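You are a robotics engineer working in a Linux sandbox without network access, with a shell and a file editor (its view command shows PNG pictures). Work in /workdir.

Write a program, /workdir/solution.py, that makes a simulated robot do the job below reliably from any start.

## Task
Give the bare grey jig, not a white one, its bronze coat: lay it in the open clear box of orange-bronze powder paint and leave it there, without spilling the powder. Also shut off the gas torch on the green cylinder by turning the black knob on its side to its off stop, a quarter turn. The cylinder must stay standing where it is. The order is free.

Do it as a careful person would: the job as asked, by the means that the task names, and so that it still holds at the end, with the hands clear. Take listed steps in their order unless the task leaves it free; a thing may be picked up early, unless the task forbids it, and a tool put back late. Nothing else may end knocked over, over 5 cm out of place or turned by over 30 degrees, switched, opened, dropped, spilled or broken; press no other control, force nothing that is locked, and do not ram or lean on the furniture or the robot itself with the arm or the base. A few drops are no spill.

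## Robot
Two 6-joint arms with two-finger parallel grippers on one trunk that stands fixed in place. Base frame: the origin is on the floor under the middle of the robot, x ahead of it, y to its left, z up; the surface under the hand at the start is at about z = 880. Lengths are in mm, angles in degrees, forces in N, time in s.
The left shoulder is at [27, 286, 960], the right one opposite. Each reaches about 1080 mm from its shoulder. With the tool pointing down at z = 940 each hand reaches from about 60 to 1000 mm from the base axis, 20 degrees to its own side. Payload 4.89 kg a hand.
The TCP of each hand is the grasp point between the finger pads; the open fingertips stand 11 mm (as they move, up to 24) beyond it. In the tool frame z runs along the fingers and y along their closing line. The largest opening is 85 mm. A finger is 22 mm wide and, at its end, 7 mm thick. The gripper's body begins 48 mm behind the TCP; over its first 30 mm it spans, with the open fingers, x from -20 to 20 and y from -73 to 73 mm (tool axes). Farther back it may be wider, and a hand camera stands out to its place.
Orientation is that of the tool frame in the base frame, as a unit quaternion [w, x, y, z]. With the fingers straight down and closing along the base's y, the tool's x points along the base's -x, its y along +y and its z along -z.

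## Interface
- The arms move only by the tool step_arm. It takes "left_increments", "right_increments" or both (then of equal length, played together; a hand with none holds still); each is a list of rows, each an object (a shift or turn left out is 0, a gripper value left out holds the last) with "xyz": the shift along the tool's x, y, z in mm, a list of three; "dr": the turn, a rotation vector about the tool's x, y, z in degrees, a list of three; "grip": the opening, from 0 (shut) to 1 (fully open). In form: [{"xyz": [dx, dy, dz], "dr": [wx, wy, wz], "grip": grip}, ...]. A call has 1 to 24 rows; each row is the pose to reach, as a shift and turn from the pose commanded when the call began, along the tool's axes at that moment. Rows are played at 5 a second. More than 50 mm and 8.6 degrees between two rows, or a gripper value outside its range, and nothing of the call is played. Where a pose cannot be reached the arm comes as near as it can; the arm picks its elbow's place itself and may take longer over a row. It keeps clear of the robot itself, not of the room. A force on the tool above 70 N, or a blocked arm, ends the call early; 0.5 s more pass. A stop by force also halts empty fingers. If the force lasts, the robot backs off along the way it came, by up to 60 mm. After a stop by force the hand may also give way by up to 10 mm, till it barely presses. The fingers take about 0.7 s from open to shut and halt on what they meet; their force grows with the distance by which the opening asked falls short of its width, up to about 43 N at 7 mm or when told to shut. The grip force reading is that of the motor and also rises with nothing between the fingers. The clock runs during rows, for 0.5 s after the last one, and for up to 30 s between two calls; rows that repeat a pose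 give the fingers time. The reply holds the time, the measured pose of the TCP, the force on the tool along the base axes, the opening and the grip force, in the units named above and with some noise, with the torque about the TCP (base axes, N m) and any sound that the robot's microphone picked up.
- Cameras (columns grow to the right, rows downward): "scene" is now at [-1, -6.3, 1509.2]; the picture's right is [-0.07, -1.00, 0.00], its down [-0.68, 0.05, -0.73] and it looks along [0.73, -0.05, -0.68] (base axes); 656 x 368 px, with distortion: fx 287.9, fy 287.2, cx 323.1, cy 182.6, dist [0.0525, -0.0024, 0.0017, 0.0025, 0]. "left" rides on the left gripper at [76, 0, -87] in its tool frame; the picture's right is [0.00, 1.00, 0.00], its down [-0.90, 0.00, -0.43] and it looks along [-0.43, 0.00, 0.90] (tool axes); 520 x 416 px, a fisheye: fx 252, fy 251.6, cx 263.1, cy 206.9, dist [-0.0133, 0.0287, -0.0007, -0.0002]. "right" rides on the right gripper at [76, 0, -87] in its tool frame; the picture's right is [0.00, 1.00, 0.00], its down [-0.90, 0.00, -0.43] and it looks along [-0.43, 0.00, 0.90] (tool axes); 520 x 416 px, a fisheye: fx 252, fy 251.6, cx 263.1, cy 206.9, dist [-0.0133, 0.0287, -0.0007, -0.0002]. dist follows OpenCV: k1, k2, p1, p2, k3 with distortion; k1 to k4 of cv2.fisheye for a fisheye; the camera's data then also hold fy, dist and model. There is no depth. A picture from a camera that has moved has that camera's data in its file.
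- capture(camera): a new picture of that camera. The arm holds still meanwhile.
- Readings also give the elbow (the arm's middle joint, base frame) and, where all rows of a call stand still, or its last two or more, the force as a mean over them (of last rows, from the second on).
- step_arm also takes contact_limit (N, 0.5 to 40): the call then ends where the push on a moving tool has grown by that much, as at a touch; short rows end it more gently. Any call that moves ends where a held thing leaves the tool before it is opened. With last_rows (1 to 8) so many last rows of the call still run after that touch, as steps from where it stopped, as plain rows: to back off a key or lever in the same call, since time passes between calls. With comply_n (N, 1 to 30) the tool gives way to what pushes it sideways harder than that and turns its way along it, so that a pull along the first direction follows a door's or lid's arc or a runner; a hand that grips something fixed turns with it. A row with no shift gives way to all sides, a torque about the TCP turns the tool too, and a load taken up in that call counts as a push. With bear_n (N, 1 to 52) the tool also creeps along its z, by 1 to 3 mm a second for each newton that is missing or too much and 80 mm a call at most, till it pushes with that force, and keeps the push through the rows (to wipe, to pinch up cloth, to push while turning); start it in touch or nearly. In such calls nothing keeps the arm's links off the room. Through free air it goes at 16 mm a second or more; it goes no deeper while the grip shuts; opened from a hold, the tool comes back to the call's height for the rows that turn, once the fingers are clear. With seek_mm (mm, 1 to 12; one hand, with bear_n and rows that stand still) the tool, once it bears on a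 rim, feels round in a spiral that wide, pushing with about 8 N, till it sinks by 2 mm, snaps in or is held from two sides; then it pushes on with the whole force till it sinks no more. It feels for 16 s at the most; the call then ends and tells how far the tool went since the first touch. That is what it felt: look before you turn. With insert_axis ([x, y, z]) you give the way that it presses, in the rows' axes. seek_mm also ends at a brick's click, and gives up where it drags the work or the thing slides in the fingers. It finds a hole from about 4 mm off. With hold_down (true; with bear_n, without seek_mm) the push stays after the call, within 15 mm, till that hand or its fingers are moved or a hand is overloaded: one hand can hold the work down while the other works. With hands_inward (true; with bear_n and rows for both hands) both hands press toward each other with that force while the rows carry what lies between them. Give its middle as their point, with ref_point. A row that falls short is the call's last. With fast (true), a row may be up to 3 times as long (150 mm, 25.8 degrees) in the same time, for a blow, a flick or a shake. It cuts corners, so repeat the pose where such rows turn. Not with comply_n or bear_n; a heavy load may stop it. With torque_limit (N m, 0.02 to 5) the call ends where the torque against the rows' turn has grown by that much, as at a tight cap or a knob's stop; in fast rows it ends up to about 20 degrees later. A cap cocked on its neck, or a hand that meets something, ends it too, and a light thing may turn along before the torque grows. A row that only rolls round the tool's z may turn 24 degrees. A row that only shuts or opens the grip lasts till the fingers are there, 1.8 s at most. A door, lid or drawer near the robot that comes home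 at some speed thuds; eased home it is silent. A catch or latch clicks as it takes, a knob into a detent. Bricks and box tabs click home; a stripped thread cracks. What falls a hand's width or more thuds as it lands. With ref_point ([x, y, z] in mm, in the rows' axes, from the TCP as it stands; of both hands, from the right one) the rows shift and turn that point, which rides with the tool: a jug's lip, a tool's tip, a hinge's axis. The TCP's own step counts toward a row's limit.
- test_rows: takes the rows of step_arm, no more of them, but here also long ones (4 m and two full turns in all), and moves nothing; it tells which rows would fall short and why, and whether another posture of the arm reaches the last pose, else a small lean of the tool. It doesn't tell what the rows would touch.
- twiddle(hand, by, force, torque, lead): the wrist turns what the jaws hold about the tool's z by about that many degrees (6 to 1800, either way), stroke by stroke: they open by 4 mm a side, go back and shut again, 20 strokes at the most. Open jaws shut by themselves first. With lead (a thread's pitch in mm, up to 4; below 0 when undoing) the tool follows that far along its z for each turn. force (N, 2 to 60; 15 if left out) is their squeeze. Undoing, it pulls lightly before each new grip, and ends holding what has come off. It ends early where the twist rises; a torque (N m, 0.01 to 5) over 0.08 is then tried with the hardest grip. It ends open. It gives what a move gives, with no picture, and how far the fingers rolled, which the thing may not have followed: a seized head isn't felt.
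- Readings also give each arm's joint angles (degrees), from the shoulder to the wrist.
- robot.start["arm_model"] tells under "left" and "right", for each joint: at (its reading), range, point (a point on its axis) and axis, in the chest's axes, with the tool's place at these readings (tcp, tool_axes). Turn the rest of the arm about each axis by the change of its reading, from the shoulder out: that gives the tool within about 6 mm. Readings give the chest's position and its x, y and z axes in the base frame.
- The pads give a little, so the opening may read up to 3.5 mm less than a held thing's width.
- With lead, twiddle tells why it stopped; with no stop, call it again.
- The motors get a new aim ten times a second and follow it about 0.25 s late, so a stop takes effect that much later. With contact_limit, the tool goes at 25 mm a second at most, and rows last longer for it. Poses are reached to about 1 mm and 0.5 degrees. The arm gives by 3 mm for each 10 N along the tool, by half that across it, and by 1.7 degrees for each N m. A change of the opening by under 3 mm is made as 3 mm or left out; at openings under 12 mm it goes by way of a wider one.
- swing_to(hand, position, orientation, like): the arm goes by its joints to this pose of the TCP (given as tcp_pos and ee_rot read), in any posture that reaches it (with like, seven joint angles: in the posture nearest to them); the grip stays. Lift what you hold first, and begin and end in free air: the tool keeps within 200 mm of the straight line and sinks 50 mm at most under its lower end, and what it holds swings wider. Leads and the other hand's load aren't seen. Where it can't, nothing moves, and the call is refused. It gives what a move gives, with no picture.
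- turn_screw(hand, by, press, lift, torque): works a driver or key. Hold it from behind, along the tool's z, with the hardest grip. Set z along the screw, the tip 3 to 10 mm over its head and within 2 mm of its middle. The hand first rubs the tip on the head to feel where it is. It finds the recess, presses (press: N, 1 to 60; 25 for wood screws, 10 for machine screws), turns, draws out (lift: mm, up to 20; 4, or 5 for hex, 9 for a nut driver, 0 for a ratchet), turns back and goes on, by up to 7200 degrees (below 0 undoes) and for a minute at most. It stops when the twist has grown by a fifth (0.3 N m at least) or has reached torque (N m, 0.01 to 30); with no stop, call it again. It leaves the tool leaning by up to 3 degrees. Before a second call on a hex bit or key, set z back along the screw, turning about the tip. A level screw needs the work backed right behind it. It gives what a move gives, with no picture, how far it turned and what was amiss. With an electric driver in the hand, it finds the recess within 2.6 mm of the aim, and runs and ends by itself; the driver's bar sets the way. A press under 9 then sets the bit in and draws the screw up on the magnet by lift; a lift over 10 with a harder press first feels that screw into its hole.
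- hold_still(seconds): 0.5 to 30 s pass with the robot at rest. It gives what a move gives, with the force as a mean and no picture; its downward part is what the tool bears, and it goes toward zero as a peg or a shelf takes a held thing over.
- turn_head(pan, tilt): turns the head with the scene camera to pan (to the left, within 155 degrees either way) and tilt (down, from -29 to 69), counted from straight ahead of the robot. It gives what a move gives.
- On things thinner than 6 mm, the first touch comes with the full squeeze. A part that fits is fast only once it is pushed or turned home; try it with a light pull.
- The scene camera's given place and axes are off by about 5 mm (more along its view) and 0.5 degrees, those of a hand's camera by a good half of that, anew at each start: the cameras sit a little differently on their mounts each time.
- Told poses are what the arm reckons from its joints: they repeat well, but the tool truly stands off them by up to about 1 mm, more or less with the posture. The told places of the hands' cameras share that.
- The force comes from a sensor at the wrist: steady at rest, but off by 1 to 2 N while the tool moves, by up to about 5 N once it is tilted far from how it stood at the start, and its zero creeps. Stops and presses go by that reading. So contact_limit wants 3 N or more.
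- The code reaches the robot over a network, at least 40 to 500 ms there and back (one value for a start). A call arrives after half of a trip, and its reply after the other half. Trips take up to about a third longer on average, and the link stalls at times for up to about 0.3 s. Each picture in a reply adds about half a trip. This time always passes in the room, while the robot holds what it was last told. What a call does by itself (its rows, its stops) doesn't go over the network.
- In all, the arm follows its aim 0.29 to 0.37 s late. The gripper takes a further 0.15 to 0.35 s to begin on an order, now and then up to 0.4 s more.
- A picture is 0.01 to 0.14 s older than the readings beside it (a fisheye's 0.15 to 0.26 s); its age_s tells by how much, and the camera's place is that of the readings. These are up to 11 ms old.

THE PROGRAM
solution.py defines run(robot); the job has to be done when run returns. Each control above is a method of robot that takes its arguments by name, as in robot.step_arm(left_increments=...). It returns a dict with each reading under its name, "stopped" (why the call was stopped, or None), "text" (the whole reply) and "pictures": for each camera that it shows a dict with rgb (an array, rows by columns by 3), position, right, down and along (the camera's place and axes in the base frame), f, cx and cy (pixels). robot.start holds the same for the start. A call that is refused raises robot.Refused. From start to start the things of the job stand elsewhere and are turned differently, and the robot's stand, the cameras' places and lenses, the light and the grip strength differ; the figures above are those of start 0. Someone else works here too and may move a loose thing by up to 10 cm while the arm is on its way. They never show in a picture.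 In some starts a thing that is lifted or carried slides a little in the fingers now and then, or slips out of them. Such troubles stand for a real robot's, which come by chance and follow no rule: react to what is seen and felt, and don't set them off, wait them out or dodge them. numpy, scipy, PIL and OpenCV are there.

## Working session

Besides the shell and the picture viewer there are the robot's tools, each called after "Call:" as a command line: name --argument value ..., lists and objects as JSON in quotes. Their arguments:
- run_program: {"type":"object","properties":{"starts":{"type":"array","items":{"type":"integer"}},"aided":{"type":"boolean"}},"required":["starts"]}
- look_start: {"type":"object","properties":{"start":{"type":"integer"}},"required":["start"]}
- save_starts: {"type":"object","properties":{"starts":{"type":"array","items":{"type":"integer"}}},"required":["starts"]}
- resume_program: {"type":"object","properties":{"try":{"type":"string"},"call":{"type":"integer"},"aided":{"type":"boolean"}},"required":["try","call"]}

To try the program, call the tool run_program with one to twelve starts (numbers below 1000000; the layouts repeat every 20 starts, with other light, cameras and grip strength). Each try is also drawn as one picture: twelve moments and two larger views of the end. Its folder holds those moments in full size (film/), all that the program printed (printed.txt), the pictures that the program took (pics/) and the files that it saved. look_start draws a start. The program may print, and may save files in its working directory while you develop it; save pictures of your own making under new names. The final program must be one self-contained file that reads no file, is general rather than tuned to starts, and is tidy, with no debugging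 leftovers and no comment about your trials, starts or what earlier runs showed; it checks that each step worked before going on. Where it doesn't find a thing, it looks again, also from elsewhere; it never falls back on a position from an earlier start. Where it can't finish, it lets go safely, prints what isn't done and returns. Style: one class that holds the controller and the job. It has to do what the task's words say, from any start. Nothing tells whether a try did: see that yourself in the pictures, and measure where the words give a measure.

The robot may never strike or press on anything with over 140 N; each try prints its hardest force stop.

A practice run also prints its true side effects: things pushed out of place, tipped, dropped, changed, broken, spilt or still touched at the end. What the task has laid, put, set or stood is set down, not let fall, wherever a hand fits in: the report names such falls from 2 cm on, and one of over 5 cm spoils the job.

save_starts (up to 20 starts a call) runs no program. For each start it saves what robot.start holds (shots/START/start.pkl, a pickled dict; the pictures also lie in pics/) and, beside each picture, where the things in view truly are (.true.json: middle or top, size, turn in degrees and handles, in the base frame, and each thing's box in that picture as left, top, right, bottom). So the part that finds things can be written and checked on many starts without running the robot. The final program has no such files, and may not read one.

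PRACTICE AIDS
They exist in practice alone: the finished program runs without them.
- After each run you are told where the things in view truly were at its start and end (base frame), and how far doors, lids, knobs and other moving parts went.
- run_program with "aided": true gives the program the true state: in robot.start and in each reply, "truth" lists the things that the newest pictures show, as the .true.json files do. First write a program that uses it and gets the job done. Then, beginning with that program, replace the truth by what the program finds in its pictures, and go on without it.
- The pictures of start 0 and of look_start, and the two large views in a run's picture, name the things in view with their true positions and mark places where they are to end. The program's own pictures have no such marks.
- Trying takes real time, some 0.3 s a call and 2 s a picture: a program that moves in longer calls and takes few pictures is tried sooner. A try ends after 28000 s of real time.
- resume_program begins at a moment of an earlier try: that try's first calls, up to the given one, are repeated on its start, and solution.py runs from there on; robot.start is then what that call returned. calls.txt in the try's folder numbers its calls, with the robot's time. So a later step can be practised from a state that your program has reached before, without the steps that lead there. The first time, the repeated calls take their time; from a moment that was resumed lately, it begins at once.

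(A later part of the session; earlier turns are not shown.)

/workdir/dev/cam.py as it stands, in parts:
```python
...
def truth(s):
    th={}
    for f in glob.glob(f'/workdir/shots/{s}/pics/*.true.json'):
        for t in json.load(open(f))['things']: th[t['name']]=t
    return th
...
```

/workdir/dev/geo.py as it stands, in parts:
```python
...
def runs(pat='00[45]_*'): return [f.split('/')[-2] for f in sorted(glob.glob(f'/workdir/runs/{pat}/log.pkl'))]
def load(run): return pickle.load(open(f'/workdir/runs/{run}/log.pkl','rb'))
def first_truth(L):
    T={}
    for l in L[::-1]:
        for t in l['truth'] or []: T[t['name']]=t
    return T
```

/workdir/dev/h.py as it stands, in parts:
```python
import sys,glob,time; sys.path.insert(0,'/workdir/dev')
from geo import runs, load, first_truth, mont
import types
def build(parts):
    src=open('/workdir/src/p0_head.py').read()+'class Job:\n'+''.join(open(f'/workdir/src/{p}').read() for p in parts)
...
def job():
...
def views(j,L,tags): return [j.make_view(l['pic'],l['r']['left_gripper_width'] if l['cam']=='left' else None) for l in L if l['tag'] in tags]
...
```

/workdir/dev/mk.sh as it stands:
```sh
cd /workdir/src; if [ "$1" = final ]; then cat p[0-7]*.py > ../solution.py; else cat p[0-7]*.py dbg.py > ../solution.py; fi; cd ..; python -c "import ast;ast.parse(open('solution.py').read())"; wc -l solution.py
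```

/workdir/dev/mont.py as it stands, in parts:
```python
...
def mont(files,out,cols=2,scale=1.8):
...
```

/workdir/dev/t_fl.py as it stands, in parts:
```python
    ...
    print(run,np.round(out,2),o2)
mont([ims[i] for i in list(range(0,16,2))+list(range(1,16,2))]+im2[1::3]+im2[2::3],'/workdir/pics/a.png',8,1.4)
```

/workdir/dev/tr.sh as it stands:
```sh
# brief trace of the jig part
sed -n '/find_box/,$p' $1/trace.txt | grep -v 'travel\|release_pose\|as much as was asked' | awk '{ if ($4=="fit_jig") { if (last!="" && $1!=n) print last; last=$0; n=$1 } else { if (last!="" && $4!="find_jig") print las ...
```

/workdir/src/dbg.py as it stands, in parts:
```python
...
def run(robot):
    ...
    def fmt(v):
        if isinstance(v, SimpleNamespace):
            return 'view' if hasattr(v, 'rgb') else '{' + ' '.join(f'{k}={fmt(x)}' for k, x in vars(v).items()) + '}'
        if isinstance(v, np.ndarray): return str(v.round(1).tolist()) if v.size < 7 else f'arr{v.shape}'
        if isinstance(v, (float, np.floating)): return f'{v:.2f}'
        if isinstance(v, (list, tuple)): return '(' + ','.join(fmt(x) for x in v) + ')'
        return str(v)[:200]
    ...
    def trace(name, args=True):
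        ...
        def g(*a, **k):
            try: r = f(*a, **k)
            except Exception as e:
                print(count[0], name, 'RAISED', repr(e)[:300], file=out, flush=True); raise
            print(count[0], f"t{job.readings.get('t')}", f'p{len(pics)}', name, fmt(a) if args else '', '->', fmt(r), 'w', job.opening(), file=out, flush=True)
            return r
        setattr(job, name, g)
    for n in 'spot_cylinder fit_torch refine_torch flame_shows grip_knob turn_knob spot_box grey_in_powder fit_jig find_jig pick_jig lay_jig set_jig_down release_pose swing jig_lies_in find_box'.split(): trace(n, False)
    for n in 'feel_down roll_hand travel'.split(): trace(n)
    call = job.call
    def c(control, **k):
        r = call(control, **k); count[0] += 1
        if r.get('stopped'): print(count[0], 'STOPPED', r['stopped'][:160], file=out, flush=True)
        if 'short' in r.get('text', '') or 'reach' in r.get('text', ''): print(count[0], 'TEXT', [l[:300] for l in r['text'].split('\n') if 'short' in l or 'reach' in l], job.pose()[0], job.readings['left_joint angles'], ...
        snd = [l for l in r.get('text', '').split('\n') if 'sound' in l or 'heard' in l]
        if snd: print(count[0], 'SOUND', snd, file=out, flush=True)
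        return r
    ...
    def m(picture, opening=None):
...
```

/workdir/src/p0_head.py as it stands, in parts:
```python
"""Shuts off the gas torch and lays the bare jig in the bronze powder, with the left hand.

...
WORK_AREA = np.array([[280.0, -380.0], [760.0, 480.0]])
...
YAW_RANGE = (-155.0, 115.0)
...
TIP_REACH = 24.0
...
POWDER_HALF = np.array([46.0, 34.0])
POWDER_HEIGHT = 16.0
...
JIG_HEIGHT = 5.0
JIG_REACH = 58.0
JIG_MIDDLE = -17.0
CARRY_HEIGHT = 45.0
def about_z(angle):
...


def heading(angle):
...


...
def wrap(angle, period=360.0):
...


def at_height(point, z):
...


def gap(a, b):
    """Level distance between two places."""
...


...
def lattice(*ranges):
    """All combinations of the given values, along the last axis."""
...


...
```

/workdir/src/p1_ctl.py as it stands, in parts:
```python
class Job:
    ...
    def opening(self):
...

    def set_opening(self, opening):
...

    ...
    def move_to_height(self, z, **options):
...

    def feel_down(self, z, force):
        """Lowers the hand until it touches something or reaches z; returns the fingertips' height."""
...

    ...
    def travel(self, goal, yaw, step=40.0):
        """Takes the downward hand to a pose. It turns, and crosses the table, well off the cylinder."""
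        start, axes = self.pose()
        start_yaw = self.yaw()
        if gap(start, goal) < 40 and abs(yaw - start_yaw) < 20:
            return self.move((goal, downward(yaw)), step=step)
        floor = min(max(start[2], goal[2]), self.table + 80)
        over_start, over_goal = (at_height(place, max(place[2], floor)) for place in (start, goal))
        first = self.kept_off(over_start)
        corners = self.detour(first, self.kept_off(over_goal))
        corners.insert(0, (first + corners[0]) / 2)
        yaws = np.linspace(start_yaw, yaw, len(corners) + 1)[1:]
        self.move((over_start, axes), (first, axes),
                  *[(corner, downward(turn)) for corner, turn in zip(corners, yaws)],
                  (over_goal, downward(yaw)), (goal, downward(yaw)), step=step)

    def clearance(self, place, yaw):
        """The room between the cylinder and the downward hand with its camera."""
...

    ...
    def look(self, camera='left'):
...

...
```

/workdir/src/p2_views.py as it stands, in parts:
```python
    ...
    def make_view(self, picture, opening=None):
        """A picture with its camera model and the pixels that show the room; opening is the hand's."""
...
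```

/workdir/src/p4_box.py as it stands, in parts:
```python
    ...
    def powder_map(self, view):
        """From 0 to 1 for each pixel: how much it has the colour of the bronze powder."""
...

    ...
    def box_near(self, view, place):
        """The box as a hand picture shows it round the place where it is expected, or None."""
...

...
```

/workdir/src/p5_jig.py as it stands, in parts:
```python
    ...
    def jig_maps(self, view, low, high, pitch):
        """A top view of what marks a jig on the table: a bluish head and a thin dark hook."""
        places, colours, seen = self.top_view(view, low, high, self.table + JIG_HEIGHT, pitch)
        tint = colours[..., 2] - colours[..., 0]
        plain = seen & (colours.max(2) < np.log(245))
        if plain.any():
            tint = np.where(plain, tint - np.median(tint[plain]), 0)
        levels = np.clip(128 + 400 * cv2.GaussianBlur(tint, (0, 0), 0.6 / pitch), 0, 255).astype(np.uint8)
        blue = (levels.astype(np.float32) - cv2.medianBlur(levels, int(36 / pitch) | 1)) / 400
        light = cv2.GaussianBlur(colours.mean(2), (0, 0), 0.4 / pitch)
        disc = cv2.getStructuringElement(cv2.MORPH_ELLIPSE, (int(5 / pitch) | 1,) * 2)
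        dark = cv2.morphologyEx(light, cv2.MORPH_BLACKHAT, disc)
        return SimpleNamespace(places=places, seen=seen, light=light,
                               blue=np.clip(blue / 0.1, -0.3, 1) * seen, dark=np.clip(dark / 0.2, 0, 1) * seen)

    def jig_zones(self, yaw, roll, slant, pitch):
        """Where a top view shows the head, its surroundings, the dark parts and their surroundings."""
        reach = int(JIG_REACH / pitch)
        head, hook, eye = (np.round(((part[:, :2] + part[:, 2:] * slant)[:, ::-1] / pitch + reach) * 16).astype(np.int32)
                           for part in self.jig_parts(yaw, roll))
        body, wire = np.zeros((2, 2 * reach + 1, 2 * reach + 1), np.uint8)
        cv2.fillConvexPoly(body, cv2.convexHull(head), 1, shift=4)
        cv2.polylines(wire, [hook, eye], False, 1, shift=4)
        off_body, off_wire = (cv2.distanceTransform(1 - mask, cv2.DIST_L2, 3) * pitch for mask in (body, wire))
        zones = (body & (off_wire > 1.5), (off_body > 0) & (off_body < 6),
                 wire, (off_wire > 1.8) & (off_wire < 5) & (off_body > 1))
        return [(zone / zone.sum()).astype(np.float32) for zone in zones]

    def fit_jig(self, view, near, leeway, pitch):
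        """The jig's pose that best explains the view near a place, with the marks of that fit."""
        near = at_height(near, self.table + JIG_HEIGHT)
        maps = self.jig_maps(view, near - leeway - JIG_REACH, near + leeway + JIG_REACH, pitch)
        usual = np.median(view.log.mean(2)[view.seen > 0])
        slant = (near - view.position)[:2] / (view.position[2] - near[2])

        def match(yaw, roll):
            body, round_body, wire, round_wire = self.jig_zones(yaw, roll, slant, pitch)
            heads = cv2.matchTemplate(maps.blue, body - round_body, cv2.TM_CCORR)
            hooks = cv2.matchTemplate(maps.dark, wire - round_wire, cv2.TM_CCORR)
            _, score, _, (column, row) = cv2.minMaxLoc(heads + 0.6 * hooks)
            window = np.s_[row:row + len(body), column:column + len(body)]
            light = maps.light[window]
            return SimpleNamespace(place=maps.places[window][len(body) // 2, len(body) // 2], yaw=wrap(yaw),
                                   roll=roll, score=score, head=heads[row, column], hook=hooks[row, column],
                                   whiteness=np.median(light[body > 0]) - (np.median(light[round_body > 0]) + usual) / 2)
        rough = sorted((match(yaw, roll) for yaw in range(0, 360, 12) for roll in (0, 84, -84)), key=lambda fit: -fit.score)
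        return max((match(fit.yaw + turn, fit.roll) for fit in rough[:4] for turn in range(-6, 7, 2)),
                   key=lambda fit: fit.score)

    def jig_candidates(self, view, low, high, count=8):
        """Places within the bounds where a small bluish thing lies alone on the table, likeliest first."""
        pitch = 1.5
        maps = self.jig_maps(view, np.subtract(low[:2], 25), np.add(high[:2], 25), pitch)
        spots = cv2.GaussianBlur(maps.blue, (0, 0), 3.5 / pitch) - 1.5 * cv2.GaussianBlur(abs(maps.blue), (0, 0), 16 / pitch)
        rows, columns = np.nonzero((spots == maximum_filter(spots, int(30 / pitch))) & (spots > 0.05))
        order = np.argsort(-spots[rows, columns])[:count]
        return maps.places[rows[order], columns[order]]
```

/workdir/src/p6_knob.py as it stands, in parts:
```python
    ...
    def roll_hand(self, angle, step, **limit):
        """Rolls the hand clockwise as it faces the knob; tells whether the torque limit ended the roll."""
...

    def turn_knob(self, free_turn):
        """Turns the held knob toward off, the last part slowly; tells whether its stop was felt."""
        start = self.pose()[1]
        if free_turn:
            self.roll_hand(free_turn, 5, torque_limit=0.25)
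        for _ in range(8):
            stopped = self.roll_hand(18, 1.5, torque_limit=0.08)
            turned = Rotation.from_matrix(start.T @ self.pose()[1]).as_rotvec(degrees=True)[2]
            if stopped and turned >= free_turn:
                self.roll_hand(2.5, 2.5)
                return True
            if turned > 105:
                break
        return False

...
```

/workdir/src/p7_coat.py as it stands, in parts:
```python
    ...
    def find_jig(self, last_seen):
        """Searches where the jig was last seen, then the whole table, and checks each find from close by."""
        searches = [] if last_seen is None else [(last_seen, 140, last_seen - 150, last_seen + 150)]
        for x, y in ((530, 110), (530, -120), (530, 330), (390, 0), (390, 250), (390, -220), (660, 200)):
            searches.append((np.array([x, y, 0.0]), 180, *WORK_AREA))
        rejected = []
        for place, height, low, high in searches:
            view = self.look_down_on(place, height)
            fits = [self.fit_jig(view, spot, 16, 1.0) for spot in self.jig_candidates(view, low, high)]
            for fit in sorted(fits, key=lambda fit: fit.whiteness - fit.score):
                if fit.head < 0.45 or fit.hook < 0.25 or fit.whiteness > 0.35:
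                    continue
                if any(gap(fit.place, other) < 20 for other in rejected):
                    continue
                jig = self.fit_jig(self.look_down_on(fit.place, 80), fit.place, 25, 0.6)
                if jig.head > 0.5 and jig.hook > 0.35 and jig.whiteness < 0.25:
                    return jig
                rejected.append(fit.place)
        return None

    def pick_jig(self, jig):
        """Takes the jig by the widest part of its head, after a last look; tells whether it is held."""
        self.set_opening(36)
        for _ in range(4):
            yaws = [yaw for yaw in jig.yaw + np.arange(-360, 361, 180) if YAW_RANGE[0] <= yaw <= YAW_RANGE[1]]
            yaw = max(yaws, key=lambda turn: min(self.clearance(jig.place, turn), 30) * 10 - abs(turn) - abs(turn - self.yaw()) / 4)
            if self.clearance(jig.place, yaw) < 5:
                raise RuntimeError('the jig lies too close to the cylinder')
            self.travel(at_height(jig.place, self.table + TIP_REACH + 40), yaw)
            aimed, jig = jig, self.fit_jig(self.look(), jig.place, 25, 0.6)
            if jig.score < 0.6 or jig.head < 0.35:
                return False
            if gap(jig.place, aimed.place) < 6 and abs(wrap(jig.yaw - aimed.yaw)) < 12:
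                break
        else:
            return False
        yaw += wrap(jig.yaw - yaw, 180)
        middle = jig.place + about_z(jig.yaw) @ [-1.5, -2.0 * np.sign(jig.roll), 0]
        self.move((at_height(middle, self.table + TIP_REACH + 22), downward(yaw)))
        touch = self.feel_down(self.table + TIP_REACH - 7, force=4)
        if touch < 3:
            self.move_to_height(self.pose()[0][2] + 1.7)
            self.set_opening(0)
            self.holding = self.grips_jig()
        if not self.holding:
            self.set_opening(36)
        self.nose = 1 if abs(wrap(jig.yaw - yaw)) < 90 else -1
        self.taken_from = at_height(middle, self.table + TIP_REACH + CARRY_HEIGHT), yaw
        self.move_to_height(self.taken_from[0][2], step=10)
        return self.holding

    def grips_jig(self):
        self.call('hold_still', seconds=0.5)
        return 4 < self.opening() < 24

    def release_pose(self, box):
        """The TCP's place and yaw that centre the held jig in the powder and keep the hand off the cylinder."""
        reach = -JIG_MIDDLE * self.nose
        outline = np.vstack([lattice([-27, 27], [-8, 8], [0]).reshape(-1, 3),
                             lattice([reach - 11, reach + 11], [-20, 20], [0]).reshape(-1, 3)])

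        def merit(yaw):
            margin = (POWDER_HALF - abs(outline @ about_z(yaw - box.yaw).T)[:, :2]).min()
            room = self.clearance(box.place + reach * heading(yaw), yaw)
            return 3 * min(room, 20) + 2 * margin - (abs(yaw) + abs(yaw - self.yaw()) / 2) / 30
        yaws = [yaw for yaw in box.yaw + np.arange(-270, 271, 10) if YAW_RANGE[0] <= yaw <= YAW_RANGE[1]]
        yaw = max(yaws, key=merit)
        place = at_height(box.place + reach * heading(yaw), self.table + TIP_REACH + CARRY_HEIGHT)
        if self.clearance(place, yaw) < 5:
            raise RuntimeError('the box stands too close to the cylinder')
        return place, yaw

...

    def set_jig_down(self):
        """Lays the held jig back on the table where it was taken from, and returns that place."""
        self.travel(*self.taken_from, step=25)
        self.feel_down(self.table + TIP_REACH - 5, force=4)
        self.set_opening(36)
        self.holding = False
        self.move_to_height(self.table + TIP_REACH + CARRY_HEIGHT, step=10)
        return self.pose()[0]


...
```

```bash
cd /workdir/dev; cat >> h.py <<'EOF'
import pickle
def rv(run):
    P=pickle.load(open(glob.glob(f'/workdir/runs/{run}')[-1]+'/views.pkl','rb')); return P
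def mv(P,i):
    p=P[i-1]; j=job(); j.mounts=list(p['mounts']); j.table=p['table']
    if p['opening'] is not None: j.measure_mount=lambda v:None
    return j,j.make_view(p['pic'],p['opening'])
EOF
python - <<'EOF'
from h import *
ims=[];m2=[]
for run,i in (('009_start116',12),('009_start114',10),('009_start114',21),('009_start112',16),('009_start112',9)):
    j,v=mv(rv(run),i); ims.append(v.rgb.astype(np.uint8)[:330,60:460])
    if run[-3:]=='116' or i==10:
        t=v.log[...,2]-v.log[...,0]; t=cv2.GaussianBlur(t,(0,0),1); m=np.clip(128+600*(t-np.median(t)),0,255)
    else: m=255*j.powder_map(v)
    m2.append(np.repeat(m.astype(np.uint8)[:330,60:460,None],3,2))
mont(ims+m2,'/workdir/pics/a.png',5,.9)
EOF
sed -n '/swing/,/find_box/p' ../runs/009_start112/trace.txt | grep spot_box | cut -c1-120
```

```text
73 t180.2 p11 spot_box  -> {place=[574.0, 42.0, 895.1] yaw=0.00 score=0.69} w 85.3
76 t185.0 p12 spot_box  -> {place=[566.5, 39.0, 895.1] yaw=0.00 score=0.86} w 85.3
```

View /workdir/pics/a.png

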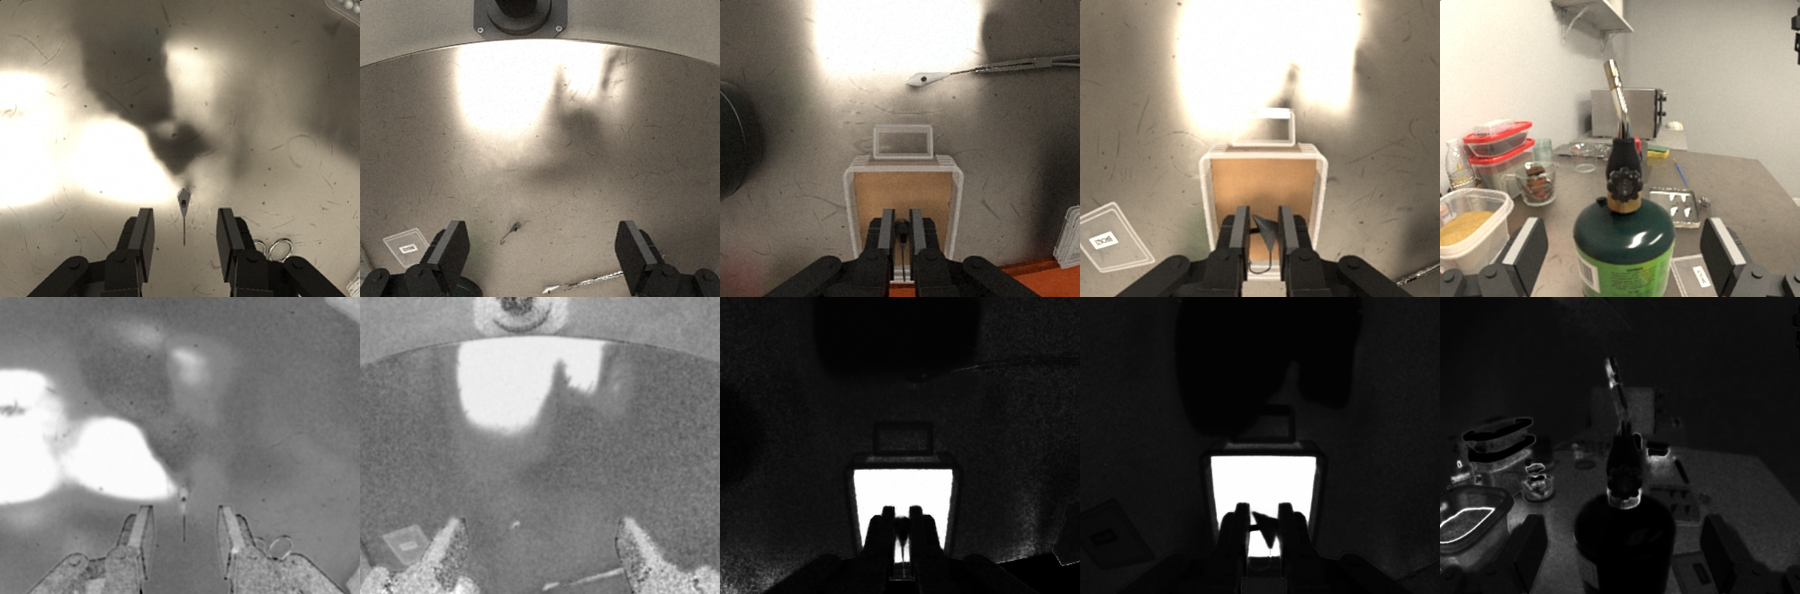

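```bash
cd /workdir/runs; for s in 009_start1*; do echo -n "$s: "; sed -n '1,/flame_shows  -> False/p' $s/trace.txt | grep 'roll_hand\|grip_knob\|flame\|RAISED\|STOPPED' | sed 's/^[0-9]* t[0-9.]* p[0-9]* //; s/ w [0-9.]*$//; s/^[0-9]* STOPPED stopped in row \([0-9]*\).*/S\1/; s/roll_hand //; s/ -> /=/' | tr '\n' ' '; echo; done | cut -c1-330; grep refine 009_start112/trace.txt | cut -c1-130; sh ../dev/tr.sh 009_start101 | grep -v fit_jig | cut -c1-70 | head -24
```

```text
009_start101: grip_knob =True (80,5)=False S9 (18,1.50)=True (2.50,2.50)=False flame_shows =False 
009_start104: grip_knob =True (80,5)=False S9 (18,1.50)=True (2.50,2.50)=False flame_shows =False 
009_start105: grip_knob =True (80,5)=False S8 (18,1.50)=True (2.50,2.50)=False flame_shows =False 
009_start106: grip_knob =True (80,5)=False S9 (18,1.50)=True (2.50,2.50)=False flame_shows =False 
009_start109: grip_knob =True (80,5)=False S9 (18,1.50)=True (2.50,2.50)=False flame_shows =False 
009_start111: grip_knob =True (80,5)=False S9 (18,1.50)=True (2.50,2.50)=False flame_shows =False 
009_start112: grip_knob =True (80,5)=False (18,1.50)=False (18,1.50)=False grip_knob =True S10 (18,1.50)=True (2.50,2.50)=False flame_shows =False 
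009_start113: grip_knob =True (80,5)=False S9 (18,1.50)=True (2.50,2.50)=False flame_shows =False 
009_start114: grip_knob =True (80,5)=False S9 (18,1.50)=True (2.50,2.50)=False flame_shows =False 
009_start116: grip_knob =True (80,5)=False S8 (18,1.50)=True (2.50,2.50)=False flame_shows =False 
15 t35.1 p3 refine_torch  -> {foot=[716.4, -53.0, 879.1] azimuth=105.40 knob=[710.4, -31.4, 1075.1] score=0.81} w 85.3
27 t63.8 p6 refine_torch  -> {foot=[716.3, -53.9, 879.9] azimuth=103.28 knob=[711.1, -32.0, 1075.9] score=0.59} w 85.3
49 t124.5 p9 refine_torch  -> {foot=[716.7, -53.9, 880.0] azimuth=103.16 knob=[711.6, -31.9, 1076.0] score=0.59} w 85.3
55 p9 find_box  {[827.5, 24.0, 894.8] yaw=39.00 score=0.86} w 85.1
61 p11 find_jig  {[460.3, 173.8, 883.8] yaw=172.00 roll=84 score=1.37 
67 p12 feel_down (895.77) -0.27 w 36.3
71 p12 pick_jig  True w 17.7
75 p13 spot_box  {[823.0, 27.0, 894.8] yaw=48.00 score=0.62} w 17.7
79 p14 spot_box  {[829.0, 19.5, 894.8] yaw=30.00 score=0.62} w 17.7
83 p15 spot_box  {[824.5, 28.5, 894.8] yaw=48.00 score=0.66} w 17.7
87 p16 spot_box  {[827.5, 21.0, 894.8] yaw=33.00 score=0.66} w 17.7
87 p16 lay_jig  False w 17.7
89 p16 feel_down (897.77) 1.43 w 9.2
91 p16 set_jig_down  [461.1, 175.9, 947.9] w 36.1
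97 p17 spot_box  {[835.0, 24.0, 894.8] yaw=45.00 score=0.51} w 36.1
101 p18 spot_box  {[827.5, 24.0, 894.8] yaw=39.00 score=0.86} w 85.1
101 p18 find_box  {[827.5, 24.0, 894.8] yaw=39.00 score=0.86} w 85.1
107 p20 find_jig  {[464.8, 165.2, 883.8] yaw=166.00 roll=-84 score=1.3
113 p21 feel_down (895.77) 0.13 w 36.3
117 p21 pick_jig  True w 17.7
121 p22 spot_box  {[817.0, 25.5, 894.8] yaw=-51.00 score=0.57} w 9.7
125 p23 spot_box  None w 9.2
125 p23 lay_jig  False w 9.2
127 p23 feel_down (897.77) 1.33 w 9.7
129 p23 set_jig_down  [465.8, 164.0, 947.6] w 36.1
135 p24 spot_box  {[835.0, 24.0, 894.8] yaw=45.00 score=0.51} w 36.1
139 p25 spot_box  {[827.5, 24.0, 894.8] yaw=39.00 score=0.86} w 85.1
```

```bash
cd /workdir/src; python - <<'EOF'
s=open('p5_jig.py').read()
a=s.index("        disc = cv2"); b=s.index("    def jig_zones")
s=s[:a]+'''        thin, thick = (cv2.morphologyEx(light, cv2.MORPH_BLACKHAT, cv2.getStructuringElement(
            cv2.MORPH_ELLIPSE, (int(size / pitch) | 1,) * 2)) for size in (5, 15))
        metal = np.maximum(blue / 0.1, np.minimum((thick - 0.08) / 0.3, 1 + blue / 0.03))
        return SimpleNamespace(places=places, light=light, metal=np.clip(metal, -0.3, 1) * seen,
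                               dark=np.clip(thin / 0.2, 0, 1) * seen)

'''+s[b:]
s=s.replace("maps.blue","maps.metal").replace("a bluish head and a thin dark hook","a bluish or dark head and a thin dark hook").replace("small bluish thing","small grey thing")
open('p5_jig.py','w').write(s)
s=open('p6_knob.py').read()
s=s.replace("""        for _ in range(8):
            stopped = self.roll_hand(18, 1.5, torque_limit=0.08)""","""        for _ in range(8):
            stopped = self.roll_hand(33, 1.5, torque_limit=0.06)""").replace("if turned > 105:","if turned > 95:")
open('p6_knob.py','w').write(s)
EOF
cat > ../dev/t_jig2.py <<'EOF'
from h import *
from cam import truth
import re
def org(t): return np.array(t['centre'])+17.5*heading(t['yaw'])
def sv(j,v,J,lab):
    C=j.jig_candidates(v,*WORK_AREA); F=[j.fit_jig(v,c,16,1.) for c in C]
    ok=[i for i,f in enumerate(F) if gap(f.place,J)<25]; rest=[f for i,f in enumerate(F) if i not in ok and f.head>.45 and f.hook>.25 and f.whiteness<.35]
    f=F[ok[0]] if ok else j.fit_jig(v,J,16,1.)
    print(lab,ok[:1],'h%.2f k%.2f w%.2f'%(f.head,f.hook,f.whiteness),[(o.place[:2].round().astype(int).tolist(),'%.2f %.2f %.2f'%(o.head,o.hook,o.whiteness)) for o in rest],end=' | ')
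for d in sorted(glob.glob('/workdir/runs/'+sys.argv[1])):
    s=int(d.split('start')[1]); t=truth(s%20)['bare jig']; J=org(t); P=rv(d.split('/')[-1]); tr=open(d+'/trace.txt').read()
    tr=tr[:tr.index('pick_jig')] if 'pick_jig' in tr else tr
    idx=sorted({int(i) for i in re.findall(r' p(\d+) fit_jig',tr)})
    j,v=mv(P,idx[0]); sv(j,v,J,s)
    for i in idx[-2:]:
        j,v=mv(P,i); f=j.fit_jig(v,J,25,.6); print('[%.0f %.0f] %.0f r%d h%.2f k%.2f w%.2f'%(*(f.place-J)[:2],wrap(f.yaw-t['yaw']),f.roll,f.head,f.hook,f.whiteness),end=' | ')
    print()
EOF
cd ../dev; python t_jig2.py '009_*'
```

```text
101 [0] h0.64 k0.72 w-0.03 [] | [-1 -3] -1 r84 h0.75 k0.92 w-0.17 | [-1 -3] -1 r84 h0.63 k0.93 w-0.21 | 
104 [2] h0.69 k0.38 w-0.08 [] | [2 -1] -4 r84 h0.86 k0.89 w-0.20 | [3 -2] -2 r84 h0.62 k0.90 w-0.22 | 
105 [1] h0.63 k0.52 w0.05 [] | [2 -1] 3 r0 h0.76 k0.90 w-0.03 | [1 -1] 1 r0 h0.69 k0.88 w-0.10 | 
106 [1] h0.71 k0.32 w0.22 [([711, 127], '0.46 0.40 0.22')] | [0 -1] 0 r0 h0.71 k0.92 w-0.26 | [-1 -0] -2 r0 h0.51 k0.91 w-0.36 | 
109 [0] h0.67 k0.64 w-0.06 [] | [2 -1] -3 r84 h0.74 k0.88 w-0.16 | [2 -0] -3 r84 h0.58 k0.80 w-0.22 | 
111 [0] h0.74 k0.84 w-0.07 [([660, 125], '0.50 0.34 0.24')] | [2 -0] -1 r0 h0.77 k0.89 w-0.26 | [2 0] 1 r0 h0.63 k0.84 w-0.13 | 
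112 [0] h0.72 k0.77 w-0.13 [] | [0 3] 4 r-84 h0.82 k0.93 w-0.22 | [3 4] 0 r-84 h0.80 k0.83 w-0.35 | 
113 [3] h0.63 k0.46 w0.09 [] | [1 -0] 1 r0 h0.75 k0.90 w-0.14 | [-0 -1] -1 r0 h0.69 k0.97 w-0.00 | 
114 [1] h0.82 k0.69 w-0.33 [] | [1 -0] 0 r0 h0.82 k0.89 w-0.41 | [-1 0] 0 r0 h0.60 k0.92 w-0.39 | 
116 [1] h0.68 k0.43 w0.19 [] | [2 1] -1 r0 h0.69 k0.85 w-0.18 | [1 0] -1 r0 h0.76 k0.95 w-0.48 | 
```

```bash
cd /workdir/dev; cat > t_neg.py <<'EOF'
from h import *
def org(t): return np.array(t['centre'])+17.5*heading(t['yaw'])
N=[]
for run in runs()[:8]:
    L=load(run); T=first_truth(L); j=job(); views(j,L,['side']); J=org(T['bare jig']); C=np.array(T['propane cylinder']['centre'])
    for v in views(j,L,['white'])+views(j,L,['box'])[:1]:
        spots=list(j.jig_candidates(v,v.position-[100,200,0],v.position+[250,200,0],4))+[C+[-45,y,0] for y in (235,280,330,380)]
        for c in spots:
            f=j.fit_jig(v,c,25,.8)
            if gap(f.place,J)>30: N.append((round(f.score,2),round(float(f.head),2),round(float(f.hook),2),round(float(f.whiteness),2),(f.place-C)[:2].round().tolist()))
N=sorted(set(map(str,N)),reverse=True)
print([n for n in N if eval(n)[3]>.25][:4]); print([n for n in N if eval(n)[3]<=.25][:10])
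EOF
python t_neg.py
```

```text
['(1.18, 0.67, 0.86, 0.52, [-30.0, 171.0])', '(1.02, 0.73, 0.48, 0.54, [-32.0, 172.0])', '(1.02, 0.49, 0.87, 0.31, [-29.0, 173.0])', '(1.01, 0.76, 0.42, 0.53, [-29.0, 173.0])']
['(1.06, 0.57, 0.83, -0.09, [-56.0, 274.0])', '(1.06, 0.57, 0.81, -0.09, [-56.0, 274.0])', '(1.03, 0.48, 0.93, -0.02, [-58.0, 277.0])', '(0.97, 0.43, 0.9, -0.23, [-66.0, 355.0])', '(0.96, 0.48, 0.81, 0.13, [-38.0, 221.0])', '(0.96, 0.47, 0.81, 0.24, [-28.0, 172.0])', '(0.95, 0.46, 0.81, 0.13, [-38.0, 220.0])', '(0.93, 0.4, 0.87, -0.22, [-66.0, 355.0])', '(0.88, 0.48, 0.67, 0.2, [-50.0, 256.0])', '(0.88, 0.46, 0.7, 0.12, [-38.0, 219.0])']
```

```bash
cd /workdir/src; python - <<'EOF'
s=open('p5_jig.py').read()
a=s.index("    def fit_jig"); b=s.index("    def jig_candidates")
s=s[:a]+'''    def fit_jig(self, view, near, leeway, pitch):
        """The jig's pose that best explains the view near a place, and how much it looks like the bare jig."""
        near = at_height(near, self.table + JIG_HEIGHT)
        maps = self.jig_maps(view, near - leeway - JIG_REACH, near + leeway + JIG_REACH, pitch)
        slant = (near - view.position)[:2] / (view.position[2] - near[2])

        def match(yaw, roll):
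            body, round_body, wire, round_wire = self.jig_zones(yaw, roll, slant, pitch)
            heads = cv2.matchTemplate(maps.metal, body - round_body, cv2.TM_CCORR)
            hooks = cv2.matchTemplate(maps.dark, wire - round_wire, cv2.TM_CCORR)
            _, score, _, (column, row) = cv2.minMaxLoc(heads + 0.6 * hooks)
            return SimpleNamespace(yaw=wrap(yaw), roll=roll, score=score, head=heads[row, column],
                                   hook=hooks[row, column], corner=(row, column))
        rough = [match(yaw, roll) for yaw in range(0, 360, 12) for roll in (0, 84, -84)]
        rough.sort(key=lambda fit: -fit.score)
        jig = max((match(fit.yaw + turn, fit.roll) for fit in rough[:4] for turn in range(-6, 7, 2)),
                  key=lambda fit: fit.score)

        body, round_body = (np.argwhere(zone) + jig.corner for zone in self.jig_zones(jig.yaw, jig.roll, slant, pitch)[:2])
        jig.place = maps.places[tuple(np.add(jig.corner, int(JIG_REACH / pitch)))]
        table_light = (np.median(maps.light[tuple(round_body.T)]) + np.median(view.log.mean(2)[view.seen > 0])) / 2
        jig.whiteness = np.median(maps.light[tuple(body.T)]) - table_light
        _, pieces = cv2.connectedComponents((np.maximum(maps.metal, maps.dark) > 0.6).astype(np.uint8))
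        joined = maps.places[np.isin(pieces, pieces[tuple(body.T)]) & (pieces > 0)]
        middle = jig.place + JIG_MIDDLE * heading(jig.yaw)
        jig.spread = np.linalg.norm(joined - middle, axis=1).max(initial=0)
        return jig

'''+s[b:]
s=s.replace("count=8","count=10")
open('p5_jig.py','w').write(s)

s=open('p7_coat.py').read()
s=s.replace("""                if jig.head > 0.5 and jig.hook > 0.35 and jig.whiteness < 0.25:""","""                if jig.whiteness < 0.18 and jig.head > 0.5 and jig.score > (0.9 if jig.spread < 42 else 1.15):""")
s=s.replace("if jig.score < 0.6 or jig.head < 0.35:","if jig.score < 0.65:")
a=s.index("    def release_pose"); b=s.index("    def set_jig_down")
s=s[:a]+'''    def poses_over(self, box):
        """The poses to see the box from and to centre the held jig in it, with the hand off the cylinder."""
        reach = -JIG_MIDDLE * self.nose
        outline = np.vstack([lattice([-27, 27], [-8, 8], [0]).reshape(-1, 3),
                             lattice([reach - 11, reach + 11], [-20, 20], [0]).reshape(-1, 3)])

        def places(yaw):
            return [at_height(box.place + ahead * heading(yaw), self.carry_z()) for ahead in (20, reach)]

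        def room(yaw):
            return min(self.clearance(place, yaw) for place in places(yaw))

        def merit(yaw):
            margin = (POWDER_HALF - abs(outline @ about_z(yaw - box.yaw).T)[:, :2]).min()
            return 3 * min(room(yaw), 20) + 2 * margin - (abs(yaw) + abs(yaw - self.yaw()) / 2) / 30
        best = max(self.reachable_yaws(box.yaw, 10), key=merit)
        if room(best) < 5:
            raise RuntimeError('the box stands too close to the cylinder')
        return [(place, best) for place in places(best)]

    def lay_jig(self, box):
        """Carries the jig low to the box, which it measures anew, and lets go of it in the powder."""
        for _ in range(4):
            self.travel(*self.poses_over(box)[0], step=25)
            if not self.grips_jig():
                raise RuntimeError('the jig is no longer in the fingers')
            seen = self.box_near(self.look(), box.place)
            if seen is None:
                return False
            settled = gap(seen.place, box.place) < 8 and abs(wrap(seen.yaw - box.yaw, 180)) < 10
            box.place, box.yaw = seen.place, seen.yaw
            if not settled:
                continue
            self.travel(*self.poses_over(box)[1], step=15)
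            if self.feel_down(self.table + TIP_REACH + 2, force=3) < POWDER_HEIGHT + 2:
                self.set_opening(max(22, self.opening() + 7))
                self.holding = False
                self.move_to_height(self.carry_z() + 15, step=10)
                return True
            self.move_to_height(self.carry_z(), step=10)
        return False

'''+s[b:]
s=s.replace("self.table + TIP_REACH + CARRY_HEIGHT","self.carry_z()")
s=s.replace("""            yaws = [yaw for yaw in jig.yaw + np.arange(-360, 361, 180) if YAW_RANGE[0] <= yaw <= YAW_RANGE[1]]
            yaw = max(yaws, key=lambda turn: min(self.clearance(jig.place, turn), 30) * 10 - abs(turn) - abs(turn - self.yaw()) / 4)
""","""            yaw = max(self.reachable_yaws(jig.yaw, 180), key=lambda turn: (
                10 * min(self.clearance(jig.place, turn), 30) - abs(turn) - abs(turn - self.yaw()) / 4))
""")
s=s.replace("    def grips_jig(self):",'''    def carry_z(self):
        """The TCP's height for carrying: the jig just clears the box's rim, so it cannot fall far."""
        return self.table + TIP_REACH + CARRY_HEIGHT

    @staticmethod
    def reachable_yaws(yaw, spacing):
        return [turn for turn in yaw + np.arange(-360, 361, spacing) if YAW_RANGE[0] <= turn <= YAW_RANGE[1]]

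    def grips_jig(self):''')
open('p7_coat.py','w').write(s)
s=open('p1_ctl.py').read()
s=s.replace("if gap(start, goal) < 40 and","if gap(start, goal) < 50 and")
open('p1_ctl.py','w').write(s)
s=open('dbg.py').read()
s=s.replace("release_pose ","").replace("for k, x in vars(v).items())","for k, x in vars(v).items() if k != 'corner')")
open('dbg.py','w').write(s)
EOF
cd ../dev; sed -i "s/round(float(f.whiteness),2),/round(float(f.whiteness),2),round(f.spread),/" t_neg.py; cat >> t_neg.py <<'EOF'
print('passing',[n for n in map(eval,N) if n[3]<.18 and n[1]>.5 and n[0]>(.9 if n[4]<42 else 1.15)]); print('alone',[n for n in map(eval,N) if n[4]<42][:5])
EOF
python t_neg.py; sed -i "s/k%.2f w%.2f'%(\*(f.place-J)\[:2\],wrap(f.yaw-t\['yaw'\]),f.roll,f.head,f.hook,f.whiteness)/k%.2f w%.2f s%.0f'%(*(f.place-J)[:2],wrap(f.yaw-t['yaw']),f.roll,f.head,f.hook,f.whiteness,f.spread)/" t_jig2.py; python t_jig2.py '009_*' | grep -o ' s[0-9]*' | tr '\n' ' '; sh mk.sh
```

```text
['(1.18, 0.67, 0.86, 0.52, 28, [-30.0, 171.0])', '(1.02, 0.73, 0.48, 0.54, 27, [-32.0, 172.0])', '(1.02, 0.49, 0.87, 0.31, 71, [-29.0, 173.0])', '(1.01, 0.76, 0.42, 0.53, 28, [-29.0, 173.0])']
['(1.06, 0.57, 0.83, -0.09, 98, [-56.0, 274.0])', '(1.06, 0.57, 0.81, -0.09, 96, [-56.0, 274.0])', '(1.03, 0.48, 0.93, -0.02, 100, [-58.0, 277.0])', '(0.97, 0.43, 0.9, -0.23, 93, [-66.0, 355.0])', '(0.96, 0.48, 0.81, 0.13, 83, [-38.0, 221.0])', '(0.96, 0.47, 0.81, 0.24, 73, [-28.0, 172.0])', '(0.95, 0.46, 0.81, 0.13, 86, [-38.0, 220.0])', '(0.93, 0.4, 0.87, -0.22, 57, [-66.0, 355.0])', '(0.88, 0.48, 0.67, 0.2, 44, [-50.0, 256.0])', '(0.88, 0.46, 0.7, 0.12, 86, [-38.0, 219.0])']
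passing []
alone [(1.18, 0.67, 0.86, 0.52, 28, [-30.0, 171.0]), (1.02, 0.73, 0.48, 0.54, 27, [-32.0, 172.0]), (1.01, 0.76, 0.42, 0.53, 28, [-29.0, 173.0]), (1.01, 0.71, 0.5, 0.55, 28, [-29.0, 171.0]), (0.97, 0.71, 0.43, 0.56, 29, [-29.0, 173.0])]
 s25  s26  s29  s26  s31  s31  s30  s32  s31  s25  s33  s30  s28  s26  s29  s30  s32  s31  s30  s31 946 solution.py
```

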